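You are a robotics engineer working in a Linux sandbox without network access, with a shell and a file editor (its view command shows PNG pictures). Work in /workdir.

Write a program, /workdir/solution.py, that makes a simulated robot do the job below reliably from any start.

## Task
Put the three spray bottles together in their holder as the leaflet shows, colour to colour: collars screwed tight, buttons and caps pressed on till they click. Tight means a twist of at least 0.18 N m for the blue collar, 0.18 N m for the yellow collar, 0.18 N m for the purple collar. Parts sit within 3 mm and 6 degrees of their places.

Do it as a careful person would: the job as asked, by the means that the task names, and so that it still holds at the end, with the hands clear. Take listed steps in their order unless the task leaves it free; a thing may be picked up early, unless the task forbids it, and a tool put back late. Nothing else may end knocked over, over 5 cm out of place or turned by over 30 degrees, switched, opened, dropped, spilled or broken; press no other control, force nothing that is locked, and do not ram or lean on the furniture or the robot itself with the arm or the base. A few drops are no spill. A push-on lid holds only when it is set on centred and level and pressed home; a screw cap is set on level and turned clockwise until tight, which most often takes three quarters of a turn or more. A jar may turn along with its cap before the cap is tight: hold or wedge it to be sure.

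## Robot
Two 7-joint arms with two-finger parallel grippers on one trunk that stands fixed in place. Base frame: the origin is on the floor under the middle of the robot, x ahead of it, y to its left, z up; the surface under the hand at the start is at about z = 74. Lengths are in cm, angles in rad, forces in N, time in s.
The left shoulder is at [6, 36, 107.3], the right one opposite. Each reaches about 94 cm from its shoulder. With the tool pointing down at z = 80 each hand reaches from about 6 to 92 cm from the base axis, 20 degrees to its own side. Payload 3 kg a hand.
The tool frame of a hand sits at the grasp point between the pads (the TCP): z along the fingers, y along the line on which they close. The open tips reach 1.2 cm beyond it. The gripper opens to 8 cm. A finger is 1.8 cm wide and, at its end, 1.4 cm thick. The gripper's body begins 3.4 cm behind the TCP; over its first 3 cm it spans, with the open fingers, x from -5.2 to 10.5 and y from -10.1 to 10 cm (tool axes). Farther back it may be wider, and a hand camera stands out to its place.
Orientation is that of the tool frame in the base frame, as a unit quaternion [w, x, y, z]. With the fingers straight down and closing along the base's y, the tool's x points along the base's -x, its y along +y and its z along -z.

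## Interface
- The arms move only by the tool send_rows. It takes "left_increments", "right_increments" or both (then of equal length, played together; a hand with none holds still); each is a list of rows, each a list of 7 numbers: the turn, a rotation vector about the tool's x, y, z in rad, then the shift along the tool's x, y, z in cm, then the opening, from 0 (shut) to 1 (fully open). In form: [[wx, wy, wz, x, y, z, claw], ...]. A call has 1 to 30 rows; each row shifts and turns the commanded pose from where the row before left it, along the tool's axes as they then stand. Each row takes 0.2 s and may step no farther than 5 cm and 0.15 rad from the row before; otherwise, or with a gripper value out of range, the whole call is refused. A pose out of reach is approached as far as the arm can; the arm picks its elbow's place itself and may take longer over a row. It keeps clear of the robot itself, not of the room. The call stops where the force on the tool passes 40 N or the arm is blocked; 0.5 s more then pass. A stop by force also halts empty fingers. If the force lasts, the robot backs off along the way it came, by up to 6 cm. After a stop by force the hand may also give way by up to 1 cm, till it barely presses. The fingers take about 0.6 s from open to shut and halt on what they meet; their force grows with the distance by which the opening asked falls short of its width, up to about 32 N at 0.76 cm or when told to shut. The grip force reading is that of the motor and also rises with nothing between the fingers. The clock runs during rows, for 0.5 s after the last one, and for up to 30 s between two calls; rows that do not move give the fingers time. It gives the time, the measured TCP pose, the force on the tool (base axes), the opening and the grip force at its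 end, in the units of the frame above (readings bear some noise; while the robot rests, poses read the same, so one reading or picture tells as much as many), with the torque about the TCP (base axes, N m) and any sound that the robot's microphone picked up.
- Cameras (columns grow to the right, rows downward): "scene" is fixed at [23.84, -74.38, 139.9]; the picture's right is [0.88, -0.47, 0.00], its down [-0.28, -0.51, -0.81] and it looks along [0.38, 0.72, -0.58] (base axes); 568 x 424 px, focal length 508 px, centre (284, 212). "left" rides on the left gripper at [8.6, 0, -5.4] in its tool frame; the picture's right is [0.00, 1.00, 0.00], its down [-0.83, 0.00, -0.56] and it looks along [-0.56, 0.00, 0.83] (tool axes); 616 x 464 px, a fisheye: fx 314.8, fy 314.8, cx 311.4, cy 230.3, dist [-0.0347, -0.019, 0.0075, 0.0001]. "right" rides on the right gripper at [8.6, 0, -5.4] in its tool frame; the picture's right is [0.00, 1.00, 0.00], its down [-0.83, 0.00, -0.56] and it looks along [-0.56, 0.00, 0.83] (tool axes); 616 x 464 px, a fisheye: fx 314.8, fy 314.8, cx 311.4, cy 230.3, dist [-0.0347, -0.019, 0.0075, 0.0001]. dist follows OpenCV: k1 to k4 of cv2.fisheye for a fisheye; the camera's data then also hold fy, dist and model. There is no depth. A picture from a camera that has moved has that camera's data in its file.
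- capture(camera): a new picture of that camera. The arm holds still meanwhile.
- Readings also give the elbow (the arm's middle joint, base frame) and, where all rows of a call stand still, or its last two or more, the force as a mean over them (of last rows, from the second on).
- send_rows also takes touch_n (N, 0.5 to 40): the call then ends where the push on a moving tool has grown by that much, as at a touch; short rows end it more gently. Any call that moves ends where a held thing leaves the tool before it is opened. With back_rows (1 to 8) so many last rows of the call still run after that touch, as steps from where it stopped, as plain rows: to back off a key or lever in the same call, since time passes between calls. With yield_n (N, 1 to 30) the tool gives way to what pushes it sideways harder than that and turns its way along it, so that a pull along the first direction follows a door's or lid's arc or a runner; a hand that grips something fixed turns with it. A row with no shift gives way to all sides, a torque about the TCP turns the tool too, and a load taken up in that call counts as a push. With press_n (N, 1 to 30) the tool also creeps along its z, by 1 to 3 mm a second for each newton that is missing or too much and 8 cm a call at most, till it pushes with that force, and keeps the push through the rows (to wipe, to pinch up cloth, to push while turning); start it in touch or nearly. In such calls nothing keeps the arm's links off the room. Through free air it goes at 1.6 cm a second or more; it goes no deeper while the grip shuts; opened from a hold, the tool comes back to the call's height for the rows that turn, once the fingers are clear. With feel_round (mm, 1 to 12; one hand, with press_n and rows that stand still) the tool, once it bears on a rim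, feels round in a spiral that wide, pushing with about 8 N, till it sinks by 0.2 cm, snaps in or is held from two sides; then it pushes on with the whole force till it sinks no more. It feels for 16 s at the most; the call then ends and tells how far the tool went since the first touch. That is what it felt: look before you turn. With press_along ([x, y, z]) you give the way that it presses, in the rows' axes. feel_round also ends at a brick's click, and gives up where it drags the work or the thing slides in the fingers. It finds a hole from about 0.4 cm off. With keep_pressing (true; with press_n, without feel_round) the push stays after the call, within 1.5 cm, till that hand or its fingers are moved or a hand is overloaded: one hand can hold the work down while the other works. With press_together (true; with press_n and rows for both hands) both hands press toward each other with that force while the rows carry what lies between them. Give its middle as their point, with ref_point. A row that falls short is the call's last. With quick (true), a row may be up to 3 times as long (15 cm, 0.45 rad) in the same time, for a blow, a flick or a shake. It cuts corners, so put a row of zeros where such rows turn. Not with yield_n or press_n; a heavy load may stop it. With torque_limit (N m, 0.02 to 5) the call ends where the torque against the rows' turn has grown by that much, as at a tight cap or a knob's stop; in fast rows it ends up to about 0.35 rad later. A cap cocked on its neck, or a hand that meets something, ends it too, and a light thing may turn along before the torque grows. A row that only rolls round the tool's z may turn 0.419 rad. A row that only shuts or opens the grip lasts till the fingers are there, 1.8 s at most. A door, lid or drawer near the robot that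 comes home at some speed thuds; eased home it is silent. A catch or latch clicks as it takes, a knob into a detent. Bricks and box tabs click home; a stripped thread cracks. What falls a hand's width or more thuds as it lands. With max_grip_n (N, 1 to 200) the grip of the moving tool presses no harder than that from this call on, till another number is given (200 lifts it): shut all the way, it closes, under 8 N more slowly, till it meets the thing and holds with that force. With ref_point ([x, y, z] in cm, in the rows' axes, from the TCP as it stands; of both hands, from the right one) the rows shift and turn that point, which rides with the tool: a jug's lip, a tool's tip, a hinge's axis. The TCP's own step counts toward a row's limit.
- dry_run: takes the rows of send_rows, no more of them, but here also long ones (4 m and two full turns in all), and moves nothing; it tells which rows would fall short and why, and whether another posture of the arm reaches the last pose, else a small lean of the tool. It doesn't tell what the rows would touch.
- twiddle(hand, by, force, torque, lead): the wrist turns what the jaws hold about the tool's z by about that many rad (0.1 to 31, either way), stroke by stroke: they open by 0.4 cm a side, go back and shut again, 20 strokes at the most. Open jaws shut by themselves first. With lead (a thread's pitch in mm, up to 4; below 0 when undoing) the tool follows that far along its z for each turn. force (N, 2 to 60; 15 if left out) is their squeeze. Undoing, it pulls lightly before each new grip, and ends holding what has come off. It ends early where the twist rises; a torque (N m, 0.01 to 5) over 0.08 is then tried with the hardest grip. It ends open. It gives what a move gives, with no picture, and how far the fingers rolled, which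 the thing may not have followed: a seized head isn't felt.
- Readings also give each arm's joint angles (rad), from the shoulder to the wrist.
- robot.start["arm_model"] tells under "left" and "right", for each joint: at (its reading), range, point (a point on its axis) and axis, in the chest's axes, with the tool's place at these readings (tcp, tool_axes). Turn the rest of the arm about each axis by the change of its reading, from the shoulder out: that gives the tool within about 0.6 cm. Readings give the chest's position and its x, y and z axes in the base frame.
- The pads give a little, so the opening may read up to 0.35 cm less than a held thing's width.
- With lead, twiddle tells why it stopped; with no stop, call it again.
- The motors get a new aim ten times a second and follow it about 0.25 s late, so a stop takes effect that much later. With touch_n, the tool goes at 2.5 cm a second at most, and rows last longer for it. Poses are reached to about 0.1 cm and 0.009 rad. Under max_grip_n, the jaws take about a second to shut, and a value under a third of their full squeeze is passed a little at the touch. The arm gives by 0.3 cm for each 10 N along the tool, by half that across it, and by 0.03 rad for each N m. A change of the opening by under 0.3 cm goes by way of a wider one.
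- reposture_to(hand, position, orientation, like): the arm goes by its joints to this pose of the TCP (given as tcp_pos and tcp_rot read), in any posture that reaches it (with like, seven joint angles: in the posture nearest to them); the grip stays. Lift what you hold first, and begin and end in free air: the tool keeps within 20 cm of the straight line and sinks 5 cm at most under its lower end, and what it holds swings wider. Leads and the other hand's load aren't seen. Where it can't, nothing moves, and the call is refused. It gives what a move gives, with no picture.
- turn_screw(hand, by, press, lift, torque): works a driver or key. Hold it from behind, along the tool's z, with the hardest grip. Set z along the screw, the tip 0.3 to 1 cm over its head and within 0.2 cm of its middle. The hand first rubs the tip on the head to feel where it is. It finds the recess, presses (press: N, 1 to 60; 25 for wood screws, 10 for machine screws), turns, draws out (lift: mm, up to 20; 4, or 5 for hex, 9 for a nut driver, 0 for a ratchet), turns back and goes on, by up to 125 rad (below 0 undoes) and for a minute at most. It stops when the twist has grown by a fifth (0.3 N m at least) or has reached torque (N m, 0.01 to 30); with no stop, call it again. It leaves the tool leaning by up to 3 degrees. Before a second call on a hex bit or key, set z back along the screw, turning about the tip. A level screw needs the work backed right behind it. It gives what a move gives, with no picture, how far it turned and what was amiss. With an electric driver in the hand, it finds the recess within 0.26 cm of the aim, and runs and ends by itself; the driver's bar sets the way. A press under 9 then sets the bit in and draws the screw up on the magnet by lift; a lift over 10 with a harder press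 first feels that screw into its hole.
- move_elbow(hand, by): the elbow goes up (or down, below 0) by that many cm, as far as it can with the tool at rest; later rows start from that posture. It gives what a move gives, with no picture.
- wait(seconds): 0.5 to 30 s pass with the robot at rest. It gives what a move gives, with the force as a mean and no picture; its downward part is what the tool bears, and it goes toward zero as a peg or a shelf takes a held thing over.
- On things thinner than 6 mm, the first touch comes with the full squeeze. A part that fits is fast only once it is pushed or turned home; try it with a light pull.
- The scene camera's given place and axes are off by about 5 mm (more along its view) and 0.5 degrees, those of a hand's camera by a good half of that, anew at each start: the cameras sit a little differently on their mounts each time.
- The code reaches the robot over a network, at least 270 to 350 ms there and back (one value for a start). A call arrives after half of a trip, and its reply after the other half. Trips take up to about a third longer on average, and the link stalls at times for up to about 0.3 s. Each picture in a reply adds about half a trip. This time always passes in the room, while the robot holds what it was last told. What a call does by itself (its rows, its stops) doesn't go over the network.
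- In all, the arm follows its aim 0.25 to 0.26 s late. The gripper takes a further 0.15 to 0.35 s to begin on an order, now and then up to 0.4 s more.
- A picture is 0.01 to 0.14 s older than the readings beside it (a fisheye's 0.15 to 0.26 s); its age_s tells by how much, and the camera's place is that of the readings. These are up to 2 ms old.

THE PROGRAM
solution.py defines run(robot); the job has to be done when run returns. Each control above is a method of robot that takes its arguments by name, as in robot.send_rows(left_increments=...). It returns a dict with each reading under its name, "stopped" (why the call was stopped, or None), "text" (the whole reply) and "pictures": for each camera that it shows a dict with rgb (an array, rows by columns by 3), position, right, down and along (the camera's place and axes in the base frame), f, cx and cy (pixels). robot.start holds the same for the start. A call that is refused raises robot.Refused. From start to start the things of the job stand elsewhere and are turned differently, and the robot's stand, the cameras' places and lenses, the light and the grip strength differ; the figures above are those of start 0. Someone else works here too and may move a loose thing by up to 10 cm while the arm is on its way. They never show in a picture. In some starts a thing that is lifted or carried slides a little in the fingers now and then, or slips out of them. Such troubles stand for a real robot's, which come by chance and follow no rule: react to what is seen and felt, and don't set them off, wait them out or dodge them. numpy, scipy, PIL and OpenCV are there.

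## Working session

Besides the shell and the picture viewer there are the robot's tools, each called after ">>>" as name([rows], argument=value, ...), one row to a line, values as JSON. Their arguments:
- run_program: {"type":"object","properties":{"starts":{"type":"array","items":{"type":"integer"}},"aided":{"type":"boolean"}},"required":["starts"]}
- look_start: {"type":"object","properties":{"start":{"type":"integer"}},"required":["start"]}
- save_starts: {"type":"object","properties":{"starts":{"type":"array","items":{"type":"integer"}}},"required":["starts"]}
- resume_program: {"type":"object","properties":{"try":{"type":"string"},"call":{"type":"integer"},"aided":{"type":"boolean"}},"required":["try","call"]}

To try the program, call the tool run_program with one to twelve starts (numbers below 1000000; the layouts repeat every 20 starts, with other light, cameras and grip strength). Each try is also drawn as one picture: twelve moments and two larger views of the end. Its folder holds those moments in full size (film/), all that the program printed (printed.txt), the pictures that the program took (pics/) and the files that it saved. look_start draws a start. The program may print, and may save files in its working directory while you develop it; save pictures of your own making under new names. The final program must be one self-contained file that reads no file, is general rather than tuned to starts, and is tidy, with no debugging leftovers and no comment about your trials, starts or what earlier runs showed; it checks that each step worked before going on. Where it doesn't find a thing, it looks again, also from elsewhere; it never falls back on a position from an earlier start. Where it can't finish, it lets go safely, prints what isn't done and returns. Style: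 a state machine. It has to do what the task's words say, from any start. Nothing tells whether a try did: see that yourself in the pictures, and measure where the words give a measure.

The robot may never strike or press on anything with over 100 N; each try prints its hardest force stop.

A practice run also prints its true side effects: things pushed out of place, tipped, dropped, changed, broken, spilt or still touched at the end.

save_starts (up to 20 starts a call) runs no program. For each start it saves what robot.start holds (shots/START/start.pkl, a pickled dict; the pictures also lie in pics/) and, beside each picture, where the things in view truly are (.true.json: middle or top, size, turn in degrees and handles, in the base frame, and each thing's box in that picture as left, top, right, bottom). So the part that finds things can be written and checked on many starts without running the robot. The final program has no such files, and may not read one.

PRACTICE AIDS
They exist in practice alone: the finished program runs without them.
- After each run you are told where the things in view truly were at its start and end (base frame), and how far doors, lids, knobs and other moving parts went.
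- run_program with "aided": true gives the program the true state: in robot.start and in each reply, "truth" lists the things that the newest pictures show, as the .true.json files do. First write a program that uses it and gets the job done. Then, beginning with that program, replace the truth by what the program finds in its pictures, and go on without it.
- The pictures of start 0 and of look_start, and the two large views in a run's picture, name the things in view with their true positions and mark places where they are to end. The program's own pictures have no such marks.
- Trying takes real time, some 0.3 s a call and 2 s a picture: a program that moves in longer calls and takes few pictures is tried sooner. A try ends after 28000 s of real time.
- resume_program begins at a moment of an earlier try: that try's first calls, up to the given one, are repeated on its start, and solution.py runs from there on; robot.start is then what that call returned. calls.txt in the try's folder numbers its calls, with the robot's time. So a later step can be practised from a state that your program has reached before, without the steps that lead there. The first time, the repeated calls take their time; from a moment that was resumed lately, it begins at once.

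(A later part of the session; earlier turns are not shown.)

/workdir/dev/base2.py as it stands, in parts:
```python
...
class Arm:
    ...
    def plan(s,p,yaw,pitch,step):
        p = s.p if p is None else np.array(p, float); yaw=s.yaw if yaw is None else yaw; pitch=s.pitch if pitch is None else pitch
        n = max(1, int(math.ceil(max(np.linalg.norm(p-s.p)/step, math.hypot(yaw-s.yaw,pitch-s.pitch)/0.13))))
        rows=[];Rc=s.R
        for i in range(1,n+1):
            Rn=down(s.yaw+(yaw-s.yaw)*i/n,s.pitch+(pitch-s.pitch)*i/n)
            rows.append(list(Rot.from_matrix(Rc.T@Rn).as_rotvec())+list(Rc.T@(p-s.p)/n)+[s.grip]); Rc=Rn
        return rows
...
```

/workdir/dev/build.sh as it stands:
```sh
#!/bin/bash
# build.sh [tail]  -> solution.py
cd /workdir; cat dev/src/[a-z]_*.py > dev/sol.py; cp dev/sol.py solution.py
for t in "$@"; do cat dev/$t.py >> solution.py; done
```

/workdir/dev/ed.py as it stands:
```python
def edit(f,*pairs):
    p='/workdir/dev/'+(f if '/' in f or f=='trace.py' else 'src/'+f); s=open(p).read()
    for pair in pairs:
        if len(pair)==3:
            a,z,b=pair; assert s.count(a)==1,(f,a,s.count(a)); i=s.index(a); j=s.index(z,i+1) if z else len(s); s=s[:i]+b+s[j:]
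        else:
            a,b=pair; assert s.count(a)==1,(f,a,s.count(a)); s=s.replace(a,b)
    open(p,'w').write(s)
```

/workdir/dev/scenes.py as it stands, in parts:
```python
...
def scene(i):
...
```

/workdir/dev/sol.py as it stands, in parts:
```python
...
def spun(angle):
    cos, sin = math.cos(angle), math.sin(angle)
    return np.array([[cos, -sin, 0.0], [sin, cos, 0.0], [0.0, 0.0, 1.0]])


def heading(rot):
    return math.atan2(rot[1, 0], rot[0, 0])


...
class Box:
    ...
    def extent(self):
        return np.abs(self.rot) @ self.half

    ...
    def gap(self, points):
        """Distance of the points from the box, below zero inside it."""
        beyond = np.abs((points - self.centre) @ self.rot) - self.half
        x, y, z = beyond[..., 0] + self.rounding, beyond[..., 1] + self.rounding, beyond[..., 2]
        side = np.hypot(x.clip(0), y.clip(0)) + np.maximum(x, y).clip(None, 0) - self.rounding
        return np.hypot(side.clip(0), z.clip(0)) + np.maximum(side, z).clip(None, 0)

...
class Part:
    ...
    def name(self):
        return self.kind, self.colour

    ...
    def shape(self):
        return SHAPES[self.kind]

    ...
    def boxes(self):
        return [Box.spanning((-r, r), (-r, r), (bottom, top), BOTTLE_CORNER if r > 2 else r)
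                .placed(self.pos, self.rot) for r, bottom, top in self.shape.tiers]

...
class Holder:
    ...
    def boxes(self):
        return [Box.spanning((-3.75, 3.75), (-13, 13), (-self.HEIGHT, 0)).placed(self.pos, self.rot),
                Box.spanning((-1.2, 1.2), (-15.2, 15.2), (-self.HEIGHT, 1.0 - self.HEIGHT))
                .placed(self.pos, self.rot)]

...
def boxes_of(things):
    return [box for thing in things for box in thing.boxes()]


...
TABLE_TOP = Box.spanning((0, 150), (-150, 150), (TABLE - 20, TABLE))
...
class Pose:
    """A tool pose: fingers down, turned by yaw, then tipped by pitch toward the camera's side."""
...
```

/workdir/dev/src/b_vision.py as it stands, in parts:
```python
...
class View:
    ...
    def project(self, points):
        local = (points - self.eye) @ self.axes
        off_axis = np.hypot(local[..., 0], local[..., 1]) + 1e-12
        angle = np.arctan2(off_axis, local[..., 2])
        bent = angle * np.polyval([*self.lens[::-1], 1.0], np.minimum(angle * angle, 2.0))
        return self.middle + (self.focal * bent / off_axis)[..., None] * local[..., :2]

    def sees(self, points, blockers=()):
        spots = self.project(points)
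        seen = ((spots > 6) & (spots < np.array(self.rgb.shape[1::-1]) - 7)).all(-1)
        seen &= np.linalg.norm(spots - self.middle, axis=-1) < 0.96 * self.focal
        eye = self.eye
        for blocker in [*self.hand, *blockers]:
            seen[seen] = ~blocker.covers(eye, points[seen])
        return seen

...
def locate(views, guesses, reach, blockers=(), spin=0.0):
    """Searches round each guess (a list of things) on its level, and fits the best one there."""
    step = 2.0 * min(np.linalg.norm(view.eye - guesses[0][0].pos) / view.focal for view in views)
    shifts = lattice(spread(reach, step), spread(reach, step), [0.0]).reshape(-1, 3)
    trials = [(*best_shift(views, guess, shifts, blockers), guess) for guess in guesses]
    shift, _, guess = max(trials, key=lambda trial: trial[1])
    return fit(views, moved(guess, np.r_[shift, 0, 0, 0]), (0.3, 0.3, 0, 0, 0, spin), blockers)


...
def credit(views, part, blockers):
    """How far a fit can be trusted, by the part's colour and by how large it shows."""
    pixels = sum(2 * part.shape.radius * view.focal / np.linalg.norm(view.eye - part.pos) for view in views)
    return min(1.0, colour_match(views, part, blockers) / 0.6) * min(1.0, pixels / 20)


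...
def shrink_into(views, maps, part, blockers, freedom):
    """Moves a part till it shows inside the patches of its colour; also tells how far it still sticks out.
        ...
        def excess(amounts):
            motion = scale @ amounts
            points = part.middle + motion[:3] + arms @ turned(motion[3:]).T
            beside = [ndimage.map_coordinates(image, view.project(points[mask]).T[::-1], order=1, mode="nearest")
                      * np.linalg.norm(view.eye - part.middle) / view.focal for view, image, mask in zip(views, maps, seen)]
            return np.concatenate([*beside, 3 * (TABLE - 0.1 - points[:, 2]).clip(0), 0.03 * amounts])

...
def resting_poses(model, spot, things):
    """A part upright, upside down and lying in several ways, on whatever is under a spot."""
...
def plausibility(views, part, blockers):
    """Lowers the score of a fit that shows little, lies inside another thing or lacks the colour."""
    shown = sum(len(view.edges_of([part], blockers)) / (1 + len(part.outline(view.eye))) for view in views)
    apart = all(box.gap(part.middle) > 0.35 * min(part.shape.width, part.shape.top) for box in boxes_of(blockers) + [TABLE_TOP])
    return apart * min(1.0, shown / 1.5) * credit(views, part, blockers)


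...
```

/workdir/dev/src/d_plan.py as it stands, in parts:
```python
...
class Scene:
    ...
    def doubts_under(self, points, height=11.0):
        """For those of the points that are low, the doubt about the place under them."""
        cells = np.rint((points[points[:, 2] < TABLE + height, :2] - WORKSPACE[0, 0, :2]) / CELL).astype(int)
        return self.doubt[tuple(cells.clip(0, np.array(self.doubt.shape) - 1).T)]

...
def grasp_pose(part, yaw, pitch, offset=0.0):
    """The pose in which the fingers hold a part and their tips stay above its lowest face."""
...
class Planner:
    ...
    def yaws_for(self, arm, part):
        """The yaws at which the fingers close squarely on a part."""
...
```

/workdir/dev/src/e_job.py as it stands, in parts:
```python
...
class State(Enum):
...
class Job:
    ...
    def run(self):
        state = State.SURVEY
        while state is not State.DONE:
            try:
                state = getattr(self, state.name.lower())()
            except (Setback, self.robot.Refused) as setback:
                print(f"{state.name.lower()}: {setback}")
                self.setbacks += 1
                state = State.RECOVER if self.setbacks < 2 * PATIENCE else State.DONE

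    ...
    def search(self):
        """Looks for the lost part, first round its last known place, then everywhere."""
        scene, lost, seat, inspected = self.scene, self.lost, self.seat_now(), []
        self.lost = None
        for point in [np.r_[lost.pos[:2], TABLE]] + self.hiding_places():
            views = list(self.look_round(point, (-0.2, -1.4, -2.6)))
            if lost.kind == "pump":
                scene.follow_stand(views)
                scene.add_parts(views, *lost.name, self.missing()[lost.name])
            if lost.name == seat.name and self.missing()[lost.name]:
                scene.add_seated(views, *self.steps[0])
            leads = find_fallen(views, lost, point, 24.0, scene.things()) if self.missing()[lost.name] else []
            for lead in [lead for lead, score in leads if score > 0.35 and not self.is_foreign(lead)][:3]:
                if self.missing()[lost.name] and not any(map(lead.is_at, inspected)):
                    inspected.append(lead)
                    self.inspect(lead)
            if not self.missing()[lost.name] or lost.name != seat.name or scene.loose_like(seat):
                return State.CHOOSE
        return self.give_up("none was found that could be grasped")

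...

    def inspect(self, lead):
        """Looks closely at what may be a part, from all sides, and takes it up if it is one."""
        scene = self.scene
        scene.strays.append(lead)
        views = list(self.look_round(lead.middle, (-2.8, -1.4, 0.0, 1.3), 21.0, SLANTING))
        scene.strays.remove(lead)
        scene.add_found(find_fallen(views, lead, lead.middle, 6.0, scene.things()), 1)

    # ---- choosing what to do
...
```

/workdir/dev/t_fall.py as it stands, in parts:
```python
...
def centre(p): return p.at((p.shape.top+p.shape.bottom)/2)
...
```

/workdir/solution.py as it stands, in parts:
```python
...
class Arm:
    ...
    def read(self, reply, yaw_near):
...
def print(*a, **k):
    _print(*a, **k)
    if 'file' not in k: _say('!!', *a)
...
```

```bash
cd /workdir; python3 - <<'E'
import sys; sys.path.insert(0,'/workdir/dev')
from ed import edit
edit('e_job.py',("self.inspect(lead)","self.inspect(lead, views)"),
("    def inspect(self, lead):","    def inspect(self, lead, wide_views):"),
("""        scene.strays.remove(lead)
""","""        scene.strays.remove(lead)
        views += wide_views[:max(0, 3 - len(views))]
"""))
E
dev/build.sh; awk 'length>115 {print FILENAME":"FNR": "length" "$0}' dev/src/*.py | cut -c1-200; python3 - <<'E'
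import ast,re,collections
src=open('/workdir/solution.py').read(); t=ast.parse(src)
names=collections.Counter(re.findall(r'[A-Za-z_]\w*',src))
for n in ast.walk(t):
    ids=[]
    if isinstance(n,(ast.FunctionDef,ast.ClassDef)): ids=[n.name]
    elif isinstance(n,(ast.Import,ast.ImportFrom)): ids=[(a.asname or a.name) for a in n.names]
    elif isinstance(n,ast.Name) and isinstance(n.ctx,ast.Store): ids=[n.id]
    elif isinstance(n,ast.Attribute) and isinstance(n.ctx,ast.Store): ids=[n.attr]
    for i in ids:
        if names[i]==1: print('unused',i,n.lineno)
for f in ast.walk(t):
    if isinstance(f,ast.FunctionDef):
        loads={n.id for n in ast.walk(f) if isinstance(n,ast.Name) and isinstance(n.ctx,ast.Load)}
        for n in ast.walk(f):
            if isinstance(n,ast.Name) and isinstance(n.ctx,ast.Store) and n.id not in loads and n.id!='_': print('local',f.name,n.id)
        for a in f.args.args:
            if a.arg not in loads and a.arg!='self': print('arg',f.name,a.arg)
E
```

```text
dev/src/b_vision.py:462: 117     alike = [thing for thing in things if isinstance(thing, Leaflet) or getattr(thing, "colour", "") == model.colour]
dev/src/b_vision.py:484: 116     skin = np.vstack([box.skin(max(0.7, 0.6 * part.shape.radius)) for box in Part(*part.name, np.zeros(3)).boxes()])
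dev/src/b_vision.py:494: 124                       * np.linalg.norm(view.eye - part.middle) / view.focal for view, image, mask in zip(views, maps, seen)]
dev/src/b_vision.py:497: 117         result = optimize.least_squares(excess, np.full(scale.shape[1], 0.1), loss="soft_l1", f_scale=0.1, ftol=0.01)
dev/src/b_vision.py:505: 119     tops = [box.centre[2] + box.extent[2] for box in boxes_of(things) if box.gap(np.r_[spot[:2], box.centre[2]]) < 0.3]
dev/src/b_vision.py:509: 122         rots += [spun(angle) * [1, up, up] for angle in (0, math.pi / 4)[:1 + (model.kind == "bottle")] for up in (1, -1)]
dev/src/b_vision.py:525: 128     apart = all(box.gap(part.middle) > 0.35 * min(part.shape.width, part.shape.top) for box in boxes_of(blockers) + [TABLE_TOP])
dev/src/b_vision.py:531: 124     trials = [shrink_into(views, maps, part, blockers, (1, 1, 0, 0, 0, 1)) for part in resting_poses(model, spot, blockers)]
dev/src/b_vision.py:542: 126     return max(((part, support * plausibility(views, part, blockers)) for (part,), support in fits), key=lambda item: item[1])
dev/src/b_vision.py:571: 118         blockers = [thing for thing in things if not isinstance(thing, Part) or np.linalg.norm(thing.pos - spot) < 20]
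dev/src/d_plan.py:230: 119         return 2.0 * (1.6 - room) ** 2 + 20 * max(0.0, 0.4 - room) + min(3.0, self.scene.doubts_under(body).sum() / 80)
dev/src/d_plan.py:297: 121             options = [(grasp_pose(collar, yaw, 0.0), 0.5 * (arm is not busy_arm)) for yaw in self.yaws_for(arm, collar)]
dev/src/e_job.py:270: 116         grasp = Pose(part.pos + turn @ (plan.grasp.pos - old.pos), plan.grasp.yaw + heading(turn), plan.grasp.pitch)
unused __str__ 178
unused survey 1624
unused search 1681
unused choose 1733
unused approach 1755
unused park 1799
unused carry 1816
unused release 1909
unused recover 1975
unused finish 1986
arg outline eye
```

```bash
cd /workdir; cp -r dev/src dev/src_v4; python3 - <<'E'
import sys; sys.path.insert(0,'/workdir/dev')
from ed import edit
edit('b_vision.py',
("""    alike = [thing for thing in things if isinstance(thing, Leaflet) or getattr(thing, "colour", "") == model.colour]
""","""    alike = [thing for thing in things
             if isinstance(thing, Leaflet) or isinstance(thing, Part) and thing.colour == model.colour]
"""),
("""    skin = np.vstack([box.skin(max(0.7, 0.6 * part.shape.radius)) for box in Part(*part.name, np.zeros(3)).boxes()])
""","""    spacing = max(0.7, 0.6 * part.shape.radius)
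    skin = np.vstack([box.skin(spacing) for box in Part(*part.name, np.zeros(3)).boxes()])
"""),
("""            beside = [ndimage.map_coordinates(image, view.project(points[mask]).T[::-1], order=1, mode="nearest")
                      * np.linalg.norm(view.eye - part.middle) / view.focal for view, image, mask in zip(views, maps, seen)]
""","""            beside = [ndimage.map_coordinates(image, view.project(points[mask]).T[::-1], order=1, mode="nearest")
                      * view.pixel_size(part.middle) for view, image, mask in zip(views, maps, seen)]
"""),
("""        result = optimize.least_squares(excess, np.full(scale.shape[1], 0.1), loss="soft_l1", f_scale=0.1, ftol=0.01)
""","""        start = np.full(scale.shape[1], 0.1)
        result = optimize.least_squares(excess, start, loss="soft_l1", f_scale=0.1, ftol=0.01)
"""),
("""    def sees(self, points, blockers=()):""","""    def pixel_size(self, point):
        return np.linalg.norm(self.eye - point) / self.focal

    def sees(self, points, blockers=()):"""),
("step = 2.0 * min(np.linalg.norm(view.eye - guesses[0][0].pos) / view.focal for view in views)","step = 2.0 * min(view.pixel_size(guesses[0][0].pos) for view in views)"),
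("pixels = sum(2 * part.shape.radius * view.focal / np.linalg.norm(view.eye - part.pos) for view in views)","pixels = sum(2 * part.shape.radius / view.pixel_size(part.pos) for view in views)"),
("""    tops = [box.centre[2] + box.extent[2] for box in boxes_of(things) if box.gap(np.r_[spot[:2], box.centre[2]]) < 0.3]
""","""    tops = [box.centre[2] + box.extent[2] for box in boxes_of(things)
            if box.gap(np.r_[spot[:2], box.centre[2]]) < 0.3]
"""),
("""        rots += [spun(angle) * [1, up, up] for angle in (0, math.pi / 4)[:1 + (model.kind == "bottle")] for up in (1, -1)]
""","""        angles = (0.0, math.pi / 4) if model.kind == "bottle" else (0.0,)
        rots += [spun(angle) * [1, up, up] for angle in angles for up in (1, -1)]
"""),
("""    apart = all(box.gap(part.middle) > 0.35 * min(part.shape.width, part.shape.top) for box in boxes_of(blockers) + [TABLE_TOP])
""","""    least_gap = 0.35 * min(part.shape.width, part.shape.top)
    apart = all(box.gap(part.middle) > least_gap for box in boxes_of(blockers) + [TABLE_TOP])
"""),
("""    trials = [shrink_into(views, maps, part, blockers, (1, 1, 0, 0, 0, 1)) for part in resting_poses(model, spot, blockers)]
""","""    trials = [shrink_into(views, maps, part, blockers, (1, 1, 0, 0, 0, 1))
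              for part in resting_poses(model, spot, blockers)]
"""),
("""    return max(((part, support * plausibility(views, part, blockers)) for (part,), support in fits), key=lambda item: item[1])
""","""    scored = [(part, support * plausibility(views, part, blockers)) for (part,), support in fits]
    return max(scored, key=lambda item: item[1])
"""),
("""        blockers = [thing for thing in things if not isinstance(thing, Part) or np.linalg.norm(thing.pos - spot) < 20]
""","""        blockers = [thing for thing in things
                    if not isinstance(thing, Part) or np.linalg.norm(thing.pos - spot) < 20]
"""))
edit('d_plan.py',
("""        return 2.0 * (1.6 - room) ** 2 + 20 * max(0.0, 0.4 - room) + min(3.0, self.scene.doubts_under(body).sum() / 80)
""","""        doubt = min(3.0, self.scene.doubts_under(body).sum() / 80)
        return 2.0 * (1.6 - room) ** 2 + 20 * max(0.0, 0.4 - room) + doubt
"""),
("""            options = [(grasp_pose(collar, yaw, 0.0), 0.5 * (arm is not busy_arm)) for yaw in self.yaws_for(arm, collar)]
""","""            options = [(grasp_pose(collar, yaw, 0.0), 0.5 * (arm is not busy_arm))
                       for yaw in self.yaws_for(arm, collar)]
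"""))
edit('e_job.py',
("""        grasp = Pose(part.pos + turn @ (plan.grasp.pos - old.pos), plan.grasp.yaw + heading(turn), plan.grasp.pitch)
""","""        pos = part.pos + turn @ (plan.grasp.pos - old.pos)
        grasp = Pose(pos, plan.grasp.yaw + heading(turn), plan.grasp.pitch)
"""),
("""        state = State.SURVEY
        while state is not State.DONE:
            try:
                state = getattr(self, state.name.lower())()
""","""        \"\"\"Each state does one thing and names the state that follows; a setback leads to RECOVER.\"\"\"
        actions = {State.SURVEY: self.survey, State.CALIBRATE: self.calibrate, State.MAP: self.map,
                   State.CHOOSE: self.choose, State.SEARCH: self.search, State.APPROACH: self.approach,
                   State.GRASP: self.grasp, State.PARK: self.park, State.CARRY: self.carry,
                   State.SEAT: self.seat, State.RELEASE: self.release, State.SCREW: self.screw,
                   State.RECOVER: self.recover, State.FINISH: self.finish}
        state = State.SURVEY
        while state is not State.DONE:
            try:
                state = actions[state]()
"""))
E
dev/build.sh trace; python3 -c "import solution"; export OMP_NUM_THREADS=1; python3 dev/synth.py 19 7 11
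```

```text
19 ok 20s park button [50. -9.] 9.6 l 0.4
7 ok 8s park button [ 38. -19.] 2.6 l 0.0
11 ok 9s park button [54. -5.] 7.1 l -0.1
```

>>> run_program(starts=[140,141,142,143,144,145,146,147,148,149,150,159], aided=true)

```text
start 140: the program ran to its end; ended at 917 s after 352 calls; force stops 0; side effects: none; picture: runs/028_start140/film.png
truly, at the start (base frame, cm): blue bottle middle [52.2, 20.0, 78.6], turned 66.0 degrees; spray pump middle [71.9, -32.8, 80.9], turned -73.0 degrees; yellow bottle middle [58.5, 29.8, 78.6], turned 132.0 degrees; spray pump middle [73.6, -38.1, 80.9], turned -73.0 degrees; purple bottle middle [43.8, 25.2, 78.6], turned 65.0 degrees; spray pump middle [75.2, -43.3, 80.9], turned -73.0 degrees; blue collar middle [70.6, -2.6, 75.1], turned 99.0 degrees; spray button middle [64.0, -32.3, 74.7], turned 20.0 degrees; blue cap middle [50.4, -30.2, 75.8], turned -54.0 degrees; yellow collar middle [64.8, 4.2, 75.1], turned -8.0 degrees; spray button middle [63.1, -27.4, 74.7], turned -64.0 degrees; yellow cap middle [67.8, -12.7, 75.8], turned 120.0 degrees; purple collar middle [43.1, 3.7, 75.1], turned 144.0 degrees; spray button middle [43.8, -11.8, 74.7], turned 168.0 degrees; purple cap middle [78.6, -22.7, 75.8], turned -3.0 degrees; pump stand middle [73.6, -38.1, 78.8], turned -73.0 degrees
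truly, at the end (base frame, cm): blue bottle middle [58.9, 1.5, 79.4], turned 0.0 degrees; yellow bottle middle [58.8, -7.0, 79.4], turned 89.0 degrees; spray pump middle [58.9, 1.5, 81.2], turned -47.0 degrees; purple bottle middle [58.8, -15.5, 79.4], turned 0.0 degrees; blue collar middle [58.9, 1.5, 83.9], turned 7.0 degrees; blue cap middle [58.9, 1.5, 86.4], turned -31.0 degrees; yellow collar middle [58.8, -7.0, 83.9], turned 112.0 degrees; yellow cap middle [58.8, -7.0, 86.4], turned 7.0 degrees; purple collar middle [58.8, -15.5, 83.9], turned -138.0 degrees; spray button middle [58.9, 1.5, 86.6], turned -89.0 degrees; purple cap middle [58.8, -15.5, 86.4], turned 14.0 degrees; dryer arm middle [43.1, 60.5, 75.9], turned -90.0 degrees; dryer arm middle [47.9, 60.5, 75.9], turned -90.0 degrees; dryer arm middle [52.7, 60.5, 75.9], turned -90.0 degrees; arm rest middle [50.3, 60.0, 75.2], turned -90.0 degrees; dryer arm middle [57.5, 60.5, 75.9], turned -90.0 degrees
all three bottles are put together

start 141: the program ran to its end; ended at 936 s after 362 calls; force stops 0; side effects: none; picture: runs/028_start141/film.png
truly, at the start (base frame, cm): blue bottle middle [55.6, -8.8, 78.6], turned 0.0 degrees; spray pump middle [41.7, -34.7, 80.9], turned -72.0 degrees; yellow bottle middle [36.7, 4.8, 78.6], turned -111.0 degrees; spray pump middle [43.5, -39.9, 80.9], turned -72.0 degrees; purple bottle middle [49.2, 19.4, 78.6], turned -157.0 degrees; spray pump middle [45.2, -45.2, 80.9], turned -72.0 degrees; blue collar middle [56.2, 4.5, 75.1], turned 23.0 degrees; spray button middle [60.1, -35.5, 74.7], turned 35.0 degrees; blue cap middle [29.7, -31.0, 75.8], turned -148.0 degrees; yellow collar middle [37.5, 35.7, 75.1], turned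 -18.0 degrees; spray button middle [32.1, -24.8, 74.7], turned 11.0 degrees; yellow cap middle [31.4, -15.1, 75.8], turned -158.0 degrees; purple collar middle [41.0, 22.1, 75.1], turned 137.0 degrees; spray button middle [52.9, -23.5, 74.7], turned -12.0 degrees; purple cap middle [27.5, 1.0, 75.8], turned 120.0 degrees; spray leaflet middle [73.4, -10.6, 87.3], turned -86.0 degrees
truly, at the end (base frame, cm): blue bottle middle [43.8, 1.5, 79.4], turned -91.0 degrees; yellow bottle middle [43.8, -7.0, 79.4], turned -2.0 degrees; purple bottle middle [43.8, -15.5, 79.4], turned 178.0 degrees; blue collar middle [43.8, 1.5, 83.9], turned 85.0 degrees; blue cap middle [43.8, 1.5, 86.4], turned -122.0 degrees; yellow collar middle [43.8, -7.0, 83.9], turned -78.0 degrees; yellow cap middle [43.8, -7.0, 86.4], turned -159.0 degrees; purple collar middle [43.8, -15.5, 83.9], turned 87.0 degrees; purple cap middle [43.8, -15.5, 86.4], turned -161.0 degrees; blue sock peg middle [51.4, 54.1, 78.8], turned -90.0 degrees; blue sock peg middle [51.4, 58.7, 78.8], turned -90.0 degrees; pump stand middle [43.5, -40.1, 78.8], turned -72.0 degrees; yellow sock peg middle [51.4, 63.3, 78.8], turned -90.0 degrees; dryer arm middle [42.5, 60.4, 75.9], turned -90.0 degrees; dryer arm middle [37.7, 60.4, 75.9], turned -90.0 degrees; dryer arm middle [32.9, 60.4, 75.9], turned -90.0 degrees
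all three bottles are put together

start 142: the program ran to its end; ended at 994 s after 403 calls; force stops 0; side effects: none; picture: runs/028_start142/film.png
truly, at the start (base frame, cm): blue bottle middle [56.2, -7.6, 78.6], turned -38.0 degrees; spray pump middle [49.6, -30.7, 80.9], turned -85.0 degrees; yellow bottle middle [53.0, 22.0, 78.6], turned -30.0 degrees; spray pump middle [50.1, -36.2, 80.9], turned -85.0 degrees; purple bottle middle [44.1, 37.8, 78.6], turned -112.0 degrees; spray pump middle [50.5, -41.7, 80.9], turned -85.0 degrees; blue collar middle [53.1, 4.5, 75.1], turned 175.0 degrees; spray button middle [37.3, -24.8, 74.7], turned 58.0 degrees; blue cap middle [37.0, -16.6, 75.8], turned -148.0 degrees; yellow collar middle [30.0, 5.3, 75.1], turned -20.0 degrees; spray button middle [30.8, -33.6, 74.7], turned -126.0 degrees; yellow cap middle [34.4, -39.9, 75.8], turned 168.0 degrees; purple collar middle [64.6, 21.0, 75.1], turned 128.0 degrees; spray button middle [53.2, -21.1, 74.7], turned -123.0 degrees; purple cap middle [35.1, -7.0, 75.8], turned 90.0 degrees; pump stand middle [50.1, -36.2, 78.8], turned -85.0 degrees
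truly, at the end (base frame, cm): blue bottle middle [43.8, 1.5, 79.4], turned -1.0 degrees; yellow bottle middle [43.8, -7.0, 79.4], turned 0.0 degrees; spray pump middle [43.8, -7.0, 81.2], turned -58.0 degrees; purple bottle middle [43.8, -15.5, 79.4], turned 180.0 degrees; spray pump middle [43.8, -15.5, 81.2], turned -17.0 degrees; blue collar middle [43.8, 1.5, 83.9], turned -121.0 degrees; spray button middle [43.8, -7.0, 86.6], turned 70.0 degrees; blue cap middle [43.8, 1.5, 86.4], turned 167.0 degrees; yellow collar middle [43.8, -7.0, 83.9], turned -123.0 degrees; spray button middle [43.8, -15.5, 86.6], turned -129.0 degrees; yellow cap middle [43.8, -7.0, 86.4], turned -151.0 degrees; purple collar middle [43.8, -15.5, 83.9], turned 84.0 degrees; purple cap middle [43.8, -15.5, 86.4], turned 135.0 degrees; blue sock peg middle [51.4, 54.1, 78.8], turned -90.0 degrees; blue sock peg middle [51.4, 58.7, 78.8], turned -90.0 degrees; yellow sock peg middle [56.2, 54.1, 78.8], turned -90.0 degrees
seat: the blue bottle has slid too far in the fingers
all three bottles are put together

start 143: the program ran to its end; ended at 1790 s after 719 calls; force stops 0; side effects: none; picture: runs/028_start143/film.png
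truly, at the start (base frame, cm): blue bottle middle [51.7, -7.2, 78.6], turned 50.0 degrees; spray pump middle [49.4, -31.3, 80.9], turned -77.0 degrees; yellow bottle middle [59.1, -20.2, 78.6], turned 39.0 degrees; spray pump middle [50.6, -36.6, 80.9], turned -77.0 degrees; purple bottle middle [38.9, 10.4, 78.6], turned 85.0 degrees; spray pump middle [51.8, -42.0, 80.9], turned -77.0 degrees; blue collar middle [35.9, -13.2, 75.1], turned -55.0 degrees; spray button middle [25.1, -52.6, 74.7], turned -174.0 degrees; blue cap middle [61.3, -30.2, 75.8], turned 43.0 degrees; yellow collar middle [31.5, 1.6, 75.1], turned 40.0 degrees; spray button middle [54.0, -48.8, 74.7], turned 29.0 degrees; yellow cap middle [33.0, -51.3, 75.8], turned -46.0 degrees; purple collar middle [27.3, 11.2, 75.1], turned 134.0 degrees; spray button middle [39.7, -43.2, 74.7], turned 8.0 degrees; purple cap middle [38.4, -28.2, 75.8], turned -38.0 degrees; pump stand middle [50.6, -36.6, 78.8], turned -77.0 degrees
truly, at the end (base frame, cm): blue bottle middle [43.9, -3.4, 79.4], turned 90.0 degrees; yellow bottle middle [43.8, -12.0, 79.4], turned 89.0 degrees; spray pump middle [43.7, -20.5, 81.2], turned -61.0 degrees; purple bottle middle [43.8, -20.5, 79.4], turned 88.0 degrees; blue collar middle [43.9, -3.4, 83.9], turned -113.0 degrees; spray button middle [45.1, -38.6, 74.7], turned 172.0 degrees; blue cap middle [43.9, -3.4, 86.4], turned -68.0 degrees; yellow collar middle [43.8, -12.0, 83.9], turned 13.0 degrees; yellow cap middle [43.8, -12.0, 86.4], turned 53.0 degrees; purple collar middle [43.8, -20.5, 83.9], turned -6.0 degrees; purple cap middle [38.4, -28.2, 75.8], turned -38.0 degrees; blue sock peg middle [51.4, 53.7, 78.8], turned -90.0 degrees; blue sock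 peg middle [51.4, 49.1, 78.8], turned -90.0 degrees; yellow sock peg middle [51.4, 58.3, 78.8], turned -90.0 degrees; dryer arm middle [42.5, 55.5, 75.9], turned -90.0 degrees; dryer arm middle [37.7, 55.5, 75.9], turned -90.0 degrees
carry: the button has left the fingers
there is no room to grasp the button
approach: the button is not where it was seen
approach: the button is not where it was seen
look: the arm fell short
look: the arm fell short
not done: button of the purple bottle: none was found that could be grasped; cap of the purple bottle

start 144: the program ran to its end; ended at 964 s after 401 calls; force stops 0; side effects: none; picture: runs/028_start144/film.png
truly, at the start (base frame, cm): blue bottle middle [55.8, 20.2, 78.6], turned -17.0 degrees; spray pump middle [70.0, -37.1, 80.9], turned -89.0 degrees; yellow bottle middle [60.0, 7.0, 78.6], turned -109.0 degrees; spray pump middle [70.1, -42.6, 80.9], turned -89.0 degrees; purple bottle middle [42.8, 28.5, 78.6], turned 20.0 degrees; spray pump middle [70.1, -48.1, 80.9], turned -89.0 degrees; blue collar middle [37.5, 15.2, 75.1], turned 61.0 degrees; spray button middle [60.9, -7.0, 74.7], turned 105.0 degrees; blue cap middle [41.8, -27.1, 75.8], turned 41.0 degrees; yellow collar middle [65.6, 33.4, 75.1], turned -139.0 degrees; spray button middle [36.5, -26.7, 74.7], turned -18.0 degrees; yellow cap middle [50.0, -41.9, 75.8], turned 0.0 degrees; purple collar middle [71.5, -2.8, 75.1], turned 30.0 degrees; spray button middle [38.5, -9.9, 74.7], turned 89.0 degrees; purple cap middle [50.6, -50.1, 75.8], turned 128.0 degrees; blue sock peg middle [61.4, 49.1, 78.8], turned -90.0 degrees
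truly, at the end (base frame, cm): blue bottle middle [53.8, -3.5, 79.4], turned -1.0 degrees; spray pump middle [53.8, -12.0, 81.2], turned -59.0 degrees; yellow bottle middle [53.8, -12.0, 79.4], turned -91.0 degrees; spray pump middle [53.8, -3.5, 81.2], turned -60.0 degrees; purple bottle middle [53.8, -20.5, 79.4], turned -91.0 degrees; spray pump middle [53.8, -20.5, 81.2], turned -57.0 degrees; blue collar middle [53.8, -3.5, 83.9], turned -54.0 degrees; spray button middle [53.8, -20.5, 86.6], turned 105.0 degrees; blue cap middle [53.8, -3.5, 86.4], turned 52.0 degrees; yellow collar middle [53.8, -12.0, 83.9], turned 166.0 degrees; spray button middle [53.8, -12.0, 86.6], turned -152.0 degrees; yellow cap middle [53.8, -12.0, 86.4], turned 33.0 degrees; purple collar middle [53.8, -20.5, 83.9], turned 13.0 degrees; spray button middle [53.8, -3.5, 86.6], turned -12.0 degrees; purple cap middle [53.8, -20.5, 86.4], turned -143.0 degrees; dryer arm middle [42.9, 55.4, 75.9], turned -90.0 degrees
all three bottles are put together

start 145: the program ran to its end; ended at 874 s after 367 calls; force stops 0; side effects: none; picture: runs/028_start145/film.png
truly, at the start (base frame, cm): blue bottle middle [35.4, -2.4, 78.6], turned -90.0 degrees; spray pump middle [48.2, -36.4, 80.9], turned -56.0 degrees; yellow bottle middle [42.1, -17.8, 78.6], turned 116.0 degrees; spray pump middle [51.2, -40.9, 80.9], turned -56.0 degrees; purple bottle middle [52.2, 17.6, 78.6], turned -138.0 degrees; spray pump middle [54.3, -45.5, 80.9], turned -56.0 degrees; blue collar middle [36.0, 11.0, 75.1], turned -68.0 degrees; spray button middle [66.0, -17.4, 74.7], turned 29.0 degrees; blue cap middle [36.2, -16.3, 75.8], turned -84.0 degrees; yellow collar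 middle [53.4, 10.1, 75.1], turned 92.0 degrees; spray button middle [36.2, -25.1, 74.7], turned -39.0 degrees; yellow cap middle [32.1, -42.4, 75.8], turned 107.0 degrees; purple collar middle [44.0, 17.6, 75.1], turned 43.0 degrees; spray button middle [60.9, -16.3, 74.7], turned 3.0 degrees; purple cap middle [61.0, -10.5, 75.8], turned -107.0 degrees; yellow sock peg middle [61.2, 49.1, 78.8], turned -90.0 degrees
truly, at the end (base frame, cm): blue bottle middle [48.8, -3.5, 79.4], turned 179.0 degrees; spray pump middle [48.8, -12.1, 81.2], turned -35.0 degrees; yellow bottle middle [48.8, -12.0, 79.4], turned 179.0 degrees; spray pump middle [48.8, -3.5, 81.2], turned -26.0 degrees; purple bottle middle [48.8, -20.5, 79.4], turned -91.0 degrees; spray pump middle [48.8, -20.5, 81.2], turned -34.0 degrees; blue collar middle [48.8, -3.5, 83.9], turned -71.0 degrees; spray button middle [48.8, -3.5, 86.6], turned 84.0 degrees; blue cap middle [48.8, -3.5, 86.4], turned -83.0 degrees; yellow collar middle [48.8, -12.0, 83.9], turned 66.0 degrees; spray button middle [48.8, -20.5, 86.6], turned -46.0 degrees; yellow cap middle [48.8, -12.0, 86.4], turned 129.0 degrees; purple collar middle [48.8, -20.5, 83.9], turned 6.0 degrees; spray button middle [48.8, -12.1, 86.6], turned 4.0 degrees; purple cap middle [48.8, -20.5, 86.4], turned -107.0 degrees; dryer arm middle [42.7, 55.4, 75.9], turned -90.0 degrees
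all three bottles are put together

start 146: the program ran to its end; ended at 976 s after 388 calls; force stops 0; side effects: none; picture: runs/028_start146/film.png
truly, at the start (base frame, cm): blue bottle middle [63.4, 25.9, 78.6], turned 50.0 degrees; spray pump middle [54.6, -39.0, 80.9], turned -87.0 degrees; yellow bottle middle [64.0, -20.9, 78.6], turned 110.0 degrees; spray pump middle [54.9, -44.5, 80.9], turned -87.0 degrees; purple bottle middle [39.8, 19.1, 78.6], turned -17.0 degrees; spray pump middle [55.2, -50.0, 80.9], turned -87.0 degrees; blue collar middle [64.0, -7.5, 75.1], turned -112.0 degrees; spray button middle [47.8, -12.7, 74.7], turned 177.0 degrees; blue cap middle [45.7, -43.3, 75.8], turned 171.0 degrees; yellow collar middle [41.3, -3.1, 75.1], turned -65.0 degrees; spray button middle [59.3, -10.2, 74.7], turned 86.0 degrees; yellow cap middle [42.9, -25.4, 75.8], turned -77.0 degrees; purple collar middle [38.3, -11.0, 75.1], turned 166.0 degrees; spray button middle [60.4, -30.6, 74.7], turned -72.0 degrees; purple cap middle [62.8, -35.4, 75.8], turned 166.0 degrees; pump stand middle [54.9, -44.5, 78.8], turned -87.0 degrees
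truly, at the end (base frame, cm): blue bottle middle [53.8, -3.5, 79.4], turned 0.0 degrees; yellow bottle middle [53.8, -12.0, 79.4], turned 179.0 degrees; spray pump middle [53.7, -20.5, 81.2], turned -58.0 degrees; purple bottle middle [53.8, -20.5, 79.4], turned -92.0 degrees; spray pump middle [53.8, -12.0, 81.2], turned -47.0 degrees; blue collar middle [53.8, -3.5, 83.9], turned 134.0 degrees; spray button middle [53.7, -20.5, 86.6], turned 132.0 degrees; blue cap middle [53.8, -3.5, 86.4], turned -148.0 degrees; yellow collar middle [53.8, -12.0, 83.9], turned -89.0 degrees; yellow cap middle [53.8, -12.0, 86.4], turned -66.0 degrees; purple collar middle [53.8, -20.5, 83.9], turned 41.0 degrees; spray button middle [53.8, -12.0, 86.6], turned -120.0 degrees; purple cap middle [53.8, -20.5, 86.4], turned 174.0 degrees; pump stand middle [54.9, -44.6, 78.8], turned -87.0 degrees; blue sock peg middle [61.4, 49.1, 78.8], turned -90.0 degrees; yellow sock peg middle [66.2, 49.1, 78.8], turned -90.0 degrees
all three bottles are put together

start 147: the program ran to its end; ended at 1274 s after 521 calls; force stops 1, the hardest at 40 N; side effects: none; picture: runs/028_start147/film.png
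truly, at the start (base frame, cm): blue bottle middle [58.4, 17.3, 78.6], turned -176.0 degrees; spray pump middle [61.0, -34.8, 80.9], turned -88.0 degrees; yellow bottle middle [47.2, 9.7, 78.6], turned 9.0 degrees; spray pump middle [61.1, -40.3, 80.9], turned -88.0 degrees; purple bottle middle [59.3, -8.3, 78.6], turned 172.0 degrees; spray pump middle [61.3, -45.8, 80.9], turned -88.0 degrees; blue collar middle [30.5, -16.0, 75.1], turned -163.0 degrees; spray button middle [53.4, -14.8, 74.7], turned 115.0 degrees; blue cap middle [32.7, -23.7, 75.8], turned -132.0 degrees; yellow collar middle [27.5, -7.6, 75.1], turned 80.0 degrees; spray button middle [38.4, -18.6, 74.7], turned 124.0 degrees; yellow cap middle [44.6, -31.7, 75.8], turned 162.0 degrees; purple collar middle [33.1, 1.8, 75.1], turned 13.0 degrees; spray button middle [68.0, -47.7, 74.7], turned -81.0 degrees; purple cap middle [39.6, -44.4, 75.8], turned 151.0 degrees; pump stand middle [61.1, -40.3, 78.8], turned -88.0 degrees
truly, at the end (base frame, cm): blue bottle middle [43.8, -3.5, 79.4], turned 178.0 degrees; spray pump middle [43.8, -12.1, 81.2], turned -61.0 degrees; yellow bottle middle [43.8, -12.0, 79.4], turned -2.0 degrees; purple bottle middle [43.8, -20.5, 79.4], turned 178.0 degrees; spray pump middle [43.7, -20.5, 81.2], turned -59.0 degrees; blue collar middle [43.8, -3.5, 83.9], turned 105.0 degrees; spray button middle [43.8, -12.0, 86.6], turned -165.0 degrees; blue cap middle [43.8, -3.5, 86.4], turned -87.0 degrees; yellow collar middle [43.8, -12.0, 83.9], turned 154.0 degrees; yellow cap middle [43.8, -12.0, 86.4], turned 161.0 degrees; purple collar middle [43.8, -20.5, 83.9], turned -3.0 degrees; spray button middle [68.0, -47.7, 74.7], turned -81.0 degrees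; purple cap middle [39.6, -44.4, 75.8], turned 151.0 degrees; dryer arm middle [32.9, 55.4, 75.9], turned -90.0 degrees; arm rest middle [35.3, 55.0, 75.2], turned -90.0 degrees; dryer arm middle [28.1, 55.4, 75.9], turned -90.0 degrees
approach: the blue collar is not where it was seen
approach: the button is not where it was seen
approach: the button is not where it was seen
approach: the button is not where it was seen
approach: the button is not where it was seen
grasp: the hand met something on its way down
grasp: the hand met something on its way down
grasp: the hand met something on its way down
grasp: the hand met something on its way down
grasp: the hand met something on its way down
approach: the button is not where it was seen
grasp: the hand met something on its way down
not done: button of the purple bottle: too many setbacks; cap of the purple bottle

start 148: the program ran to its end; ended at 950 s after 400 calls; force stops 0; side effects: none; picture: runs/028_start148/film.png
truly, at the start (base frame, cm): blue bottle middle [59.3, -8.1, 78.6], turned 99.0 degrees; spray pump middle [52.5, -24.4, 80.9], turned -112.0 degrees; yellow bottle middle [60.0, 5.2, 78.6], turned 129.0 degrees; spray pump middle [50.4, -29.5, 80.9], turned -112.0 degrees; purple bottle middle [47.7, 25.9, 78.6], turned 10.0 degrees; spray pump middle [48.4, -34.6, 80.9], turned -112.0 degrees; blue collar middle [37.1, -4.6, 75.1], turned -63.0 degrees; spray button middle [37.4, -30.2, 74.7], turned -37.0 degrees; blue cap middle [39.2, -38.1, 75.8], turned -23.0 degrees; yellow collar middle [29.2, -5.1, 75.1], turned -166.0 degrees; spray button middle [57.9, -14.9, 74.7], turned -24.0 degrees; yellow cap middle [29.7, -39.4, 75.8], turned 123.0 degrees; purple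 collar middle [33.3, 5.2, 75.1], turned -110.0 degrees; spray button middle [38.5, -21.2, 74.7], turned -163.0 degrees; purple cap middle [38.9, -13.3, 75.8], turned -101.0 degrees; pump stand middle [50.4, -29.5, 78.8], turned -112.0 degrees
truly, at the end (base frame, cm): blue bottle middle [48.8, 6.5, 79.4], turned 90.0 degrees; yellow bottle middle [48.7, -2.0, 79.4], turned -180.0 degrees; spray pump middle [48.8, -2.0, 81.2], turned -77.0 degrees; purple bottle middle [48.7, -10.5, 79.4], turned -90.0 degrees; spray pump middle [48.7, -10.4, 81.2], turned -90.0 degrees; blue collar middle [48.8, 6.5, 83.9], turned 4.0 degrees; spray button middle [48.7, -10.4, 86.6], turned 29.0 degrees; blue cap middle [48.8, 6.5, 86.4], turned -120.0 degrees; yellow collar middle [48.7, -2.0, 83.9], turned -168.0 degrees; spray button middle [48.7, 6.6, 86.6], turned -158.0 degrees; yellow cap middle [48.7, -2.0, 86.4], turned 156.0 degrees; purple collar middle [48.7, -10.5, 83.9], turned 147.0 degrees; spray button middle [48.8, -2.0, 86.6], turned -79.0 degrees; purple cap middle [48.7, -10.5, 86.4], turned -101.0 degrees; blue sock peg middle [56.4, 59.1, 78.8], turned -90.0 degrees; dryer arm middle [42.7, 65.5, 75.9], turned -90.0 degrees
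all three bottles are put together

start 149: the program ran to its end; ended at 908 s after 381 calls; force stops 0; side effects: none; picture: runs/028_start149/film.png
truly, at the start (base frame, cm): blue bottle middle [56.4, 19.5, 78.6], turned 143.0 degrees; spray pump middle [52.6, -23.8, 80.9], turned -65.0 degrees; yellow bottle middle [36.9, 16.7, 78.6], turned 42.0 degrees; spray pump middle [54.9, -28.8, 80.9], turned -65.0 degrees; purple bottle middle [64.0, 32.4, 78.6], turned 170.0 degrees; spray pump middle [57.2, -33.8, 80.9], turned -65.0 degrees; blue collar middle [55.4, 46.7, 75.1], turned 14.0 degrees; spray button middle [34.4, 7.4, 74.7], turned -167.0 degrees; blue cap middle [40.3, -27.9, 75.8], turned -169.0 degrees; yellow collar middle [39.9, 27.4, 75.1], turned 0.0 degrees; spray button middle [28.3, 7.5, 74.7], turned -16.0 degrees; yellow cap middle [35.2, -6.8, 75.8], turned -118.0 degrees; purple collar middle [47.7, 26.2, 75.1], turned 26.0 degrees; spray button middle [28.3, -10.9, 74.7], turned -175.0 degrees; purple cap middle [33.5, -15.8, 75.8], turned -38.0 degrees; spray leaflet middle [76.7, 4.0, 87.3], turned -84.0 degrees
truly, at the end (base frame, cm): blue bottle middle [43.8, 11.5, 79.4], turned -180.0 degrees; spray pump middle [43.9, 11.5, 81.2], turned -34.0 degrees; yellow bottle middle [43.8, 3.0, 79.4], turned 0.0 degrees; spray pump middle [43.9, 3.1, 81.2], turned -34.0 degrees; purple bottle middle [43.8, -5.5, 79.4], turned 89.0 degrees; spray pump middle [43.8, -5.5, 81.2], turned -33.0 degrees; blue collar middle [43.8, 11.5, 83.9], turned -30.0 degrees; spray button middle [43.9, 11.5, 86.6], turned 173.0 degrees; blue cap middle [43.8, 11.5, 86.4], turned -126.0 degrees; yellow collar middle [43.8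, 3.0, 83.9], turned -38.0 degrees; spray button middle [43.8, -5.5, 86.6], turned -16.0 degrees; yellow cap middle [43.8, 3.0, 86.4], turned -61.0 degrees; purple collar middle [43.8, -5.5, 83.9], turned -14.0 degrees; spray button middle [43.9, 3.1, 86.6], turned -61.0 degrees; purple cap middle [43.8, -5.5, 86.4], turned -37.0 degrees; blue sock peg middle [51.4, 64.1, 78.8], turned -90.0 degrees
grasp: the blue collar was not between the fingers
all three bottles are put together

start 150: the program ran to its end; ended at 1088 s after 418 calls; force stops 0; side effects: none; picture: runs/028_start150/film.png
truly, at the start (base frame, cm): blue bottle middle [57.8, 22.5, 78.6], turned 95.0 degrees; spray pump middle [57.6, -27.3, 80.9], turned -87.0 degrees; yellow bottle middle [66.3, 33.9, 78.6], turned 79.0 degrees; spray pump middle [57.9, -32.8, 80.9], turned -87.0 degrees; purple bottle middle [45.2, 47.4, 78.6], turned -13.0 degrees; spray pump middle [58.2, -38.3, 80.9], turned -87.0 degrees; blue collar middle [32.3, 9.6, 75.1], turned -7.0 degrees; spray button middle [34.8, -11.2, 74.7], turned 85.0 degrees; blue cap middle [43.5, -2.4, 75.8], turned -24.0 degrees; yellow collar middle [42.7, 23.2, 75.1], turned 105.0 degrees; spray button middle [60.2, -12.7, 74.7], turned -80.0 degrees; yellow cap middle [44.0, -19.4, 75.8], turned 112.0 degrees; purple collar middle [48.5, 34.9, 75.1], turned 162.0 degrees; spray button middle [56.8, -17.1, 74.7], turned -146.0 degrees; purple cap middle [67.1, -35.8, 75.8], turned -139.0 degrees; pump stand middle [57.9, -32.8, 78.8], turned -87.0 degrees
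truly, at the end (base frame, cm): blue bottle middle [48.9, 6.5, 79.4], turned 90.0 degrees; yellow bottle middle [48.8, -2.0, 79.4], turned -1.0 degrees; purple bottle middle [48.8, -10.5, 79.4], turned -91.0 degrees; blue collar middle [48.9, 6.5, 83.9], turned -131.0 degrees; blue cap middle [48.9, 6.5, 86.4], turned -120.0 degrees; yellow collar middle [48.8, -2.0, 83.9], turned 68.0 degrees; yellow cap middle [48.8, -2.0, 86.4], turned 124.0 degrees; purple collar middle [48.8, -10.5, 83.9], turned 104.0 degrees; purple cap middle [48.8, -10.5, 86.4], turned 83.0 degrees; pump stand middle [57.9, -32.8, 78.8], turned -87.0 degrees
approach: the purple collar is not where it was seen
all three bottles are put together

start 159: the program ran to its end; ended at 1151 s after 458 calls; force stops 0; side effects: none; picture: runs/028_start159/film.png
truly, at the start (base frame, cm): blue bottle middle [50.0, -2.5, 78.6], turned -94.0 degrees; spray pump middle [54.7, -16.5, 80.9], turned -73.0 degrees; yellow bottle middle [33.2, -3.1, 78.6], turned -138.0 degrees; spray pump middle [56.3, -21.7, 80.9], turned -73.0 degrees; purple bottle middle [41.0, 39.4, 78.6], turned 82.0 degrees; spray pump middle [57.9, -27.0, 80.9], turned -73.0 degrees; blue collar middle [55.4, 4.3, 75.1], turned -118.0 degrees; spray button middle [31.5, -35.6, 74.7], turned 166.0 degrees; blue cap middle [35.8, -12.7, 75.8], turned 158.0 degrees; yellow collar middle [35.7, 25.7, 75.1], turned 162.0 degrees; spray button middle [35.7, -34.5, 74.7], turned 54.0 degrees; yellow cap middle [37.9, 5.2, 75.8], turned 1.0 degrees; purple collar middle [31.8, 5.7, 75.1], turned -11.0 degrees; spray button middle [49.6, -9.2, 74.7], turned 49.0 degrees; purple cap middle [45.1, -24.8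, 75.8], turned -140.0 degrees; pump stand middle [56.3, -21.7, 78.8], turned -73.0 degrees
truly, at the end (base frame, cm): blue bottle middle [43.9, 6.5, 79.4], turned -90.0 degrees; yellow bottle middle [43.8, -2.0, 79.4], turned -91.0 degrees; spray pump middle [43.8, -10.5, 81.2], turned -60.0 degrees; purple bottle middle [43.8, -10.5, 79.4], turned -2.0 degrees; spray pump middle [43.8, -2.0, 81.2], turned -47.0 degrees; blue collar middle [43.9, 6.5, 83.9], turned 147.0 degrees; spray button middle [43.8, -10.5, 86.6], turned -154.0 degrees; blue cap middle [43.9, 6.5, 86.4], turned 124.0 degrees; yellow collar middle [43.8, -2.0, 83.9], turned 134.0 degrees; spray button middle [43.8, -2.0, 86.6], turned 104.0 degrees; yellow cap middle [43.8, -2.0, 86.4], turned 35.0 degrees; purple collar middle [43.8, -10.5, 83.9], turned -16.0 degrees; purple cap middle [43.8, -10.5, 86.4], turned -123.0 degrees; blue sock peg middle [51.4, 59.1, 78.8], turned -90.0 degrees; blue sock peg middle [51.4, 63.7, 78.8], turned -90.0 degrees; yellow sock peg middle [56.2, 59.1, 78.8], turned -90.0 degrees
carry: the blue bottle has left the fingers
all three bottles are put together
```

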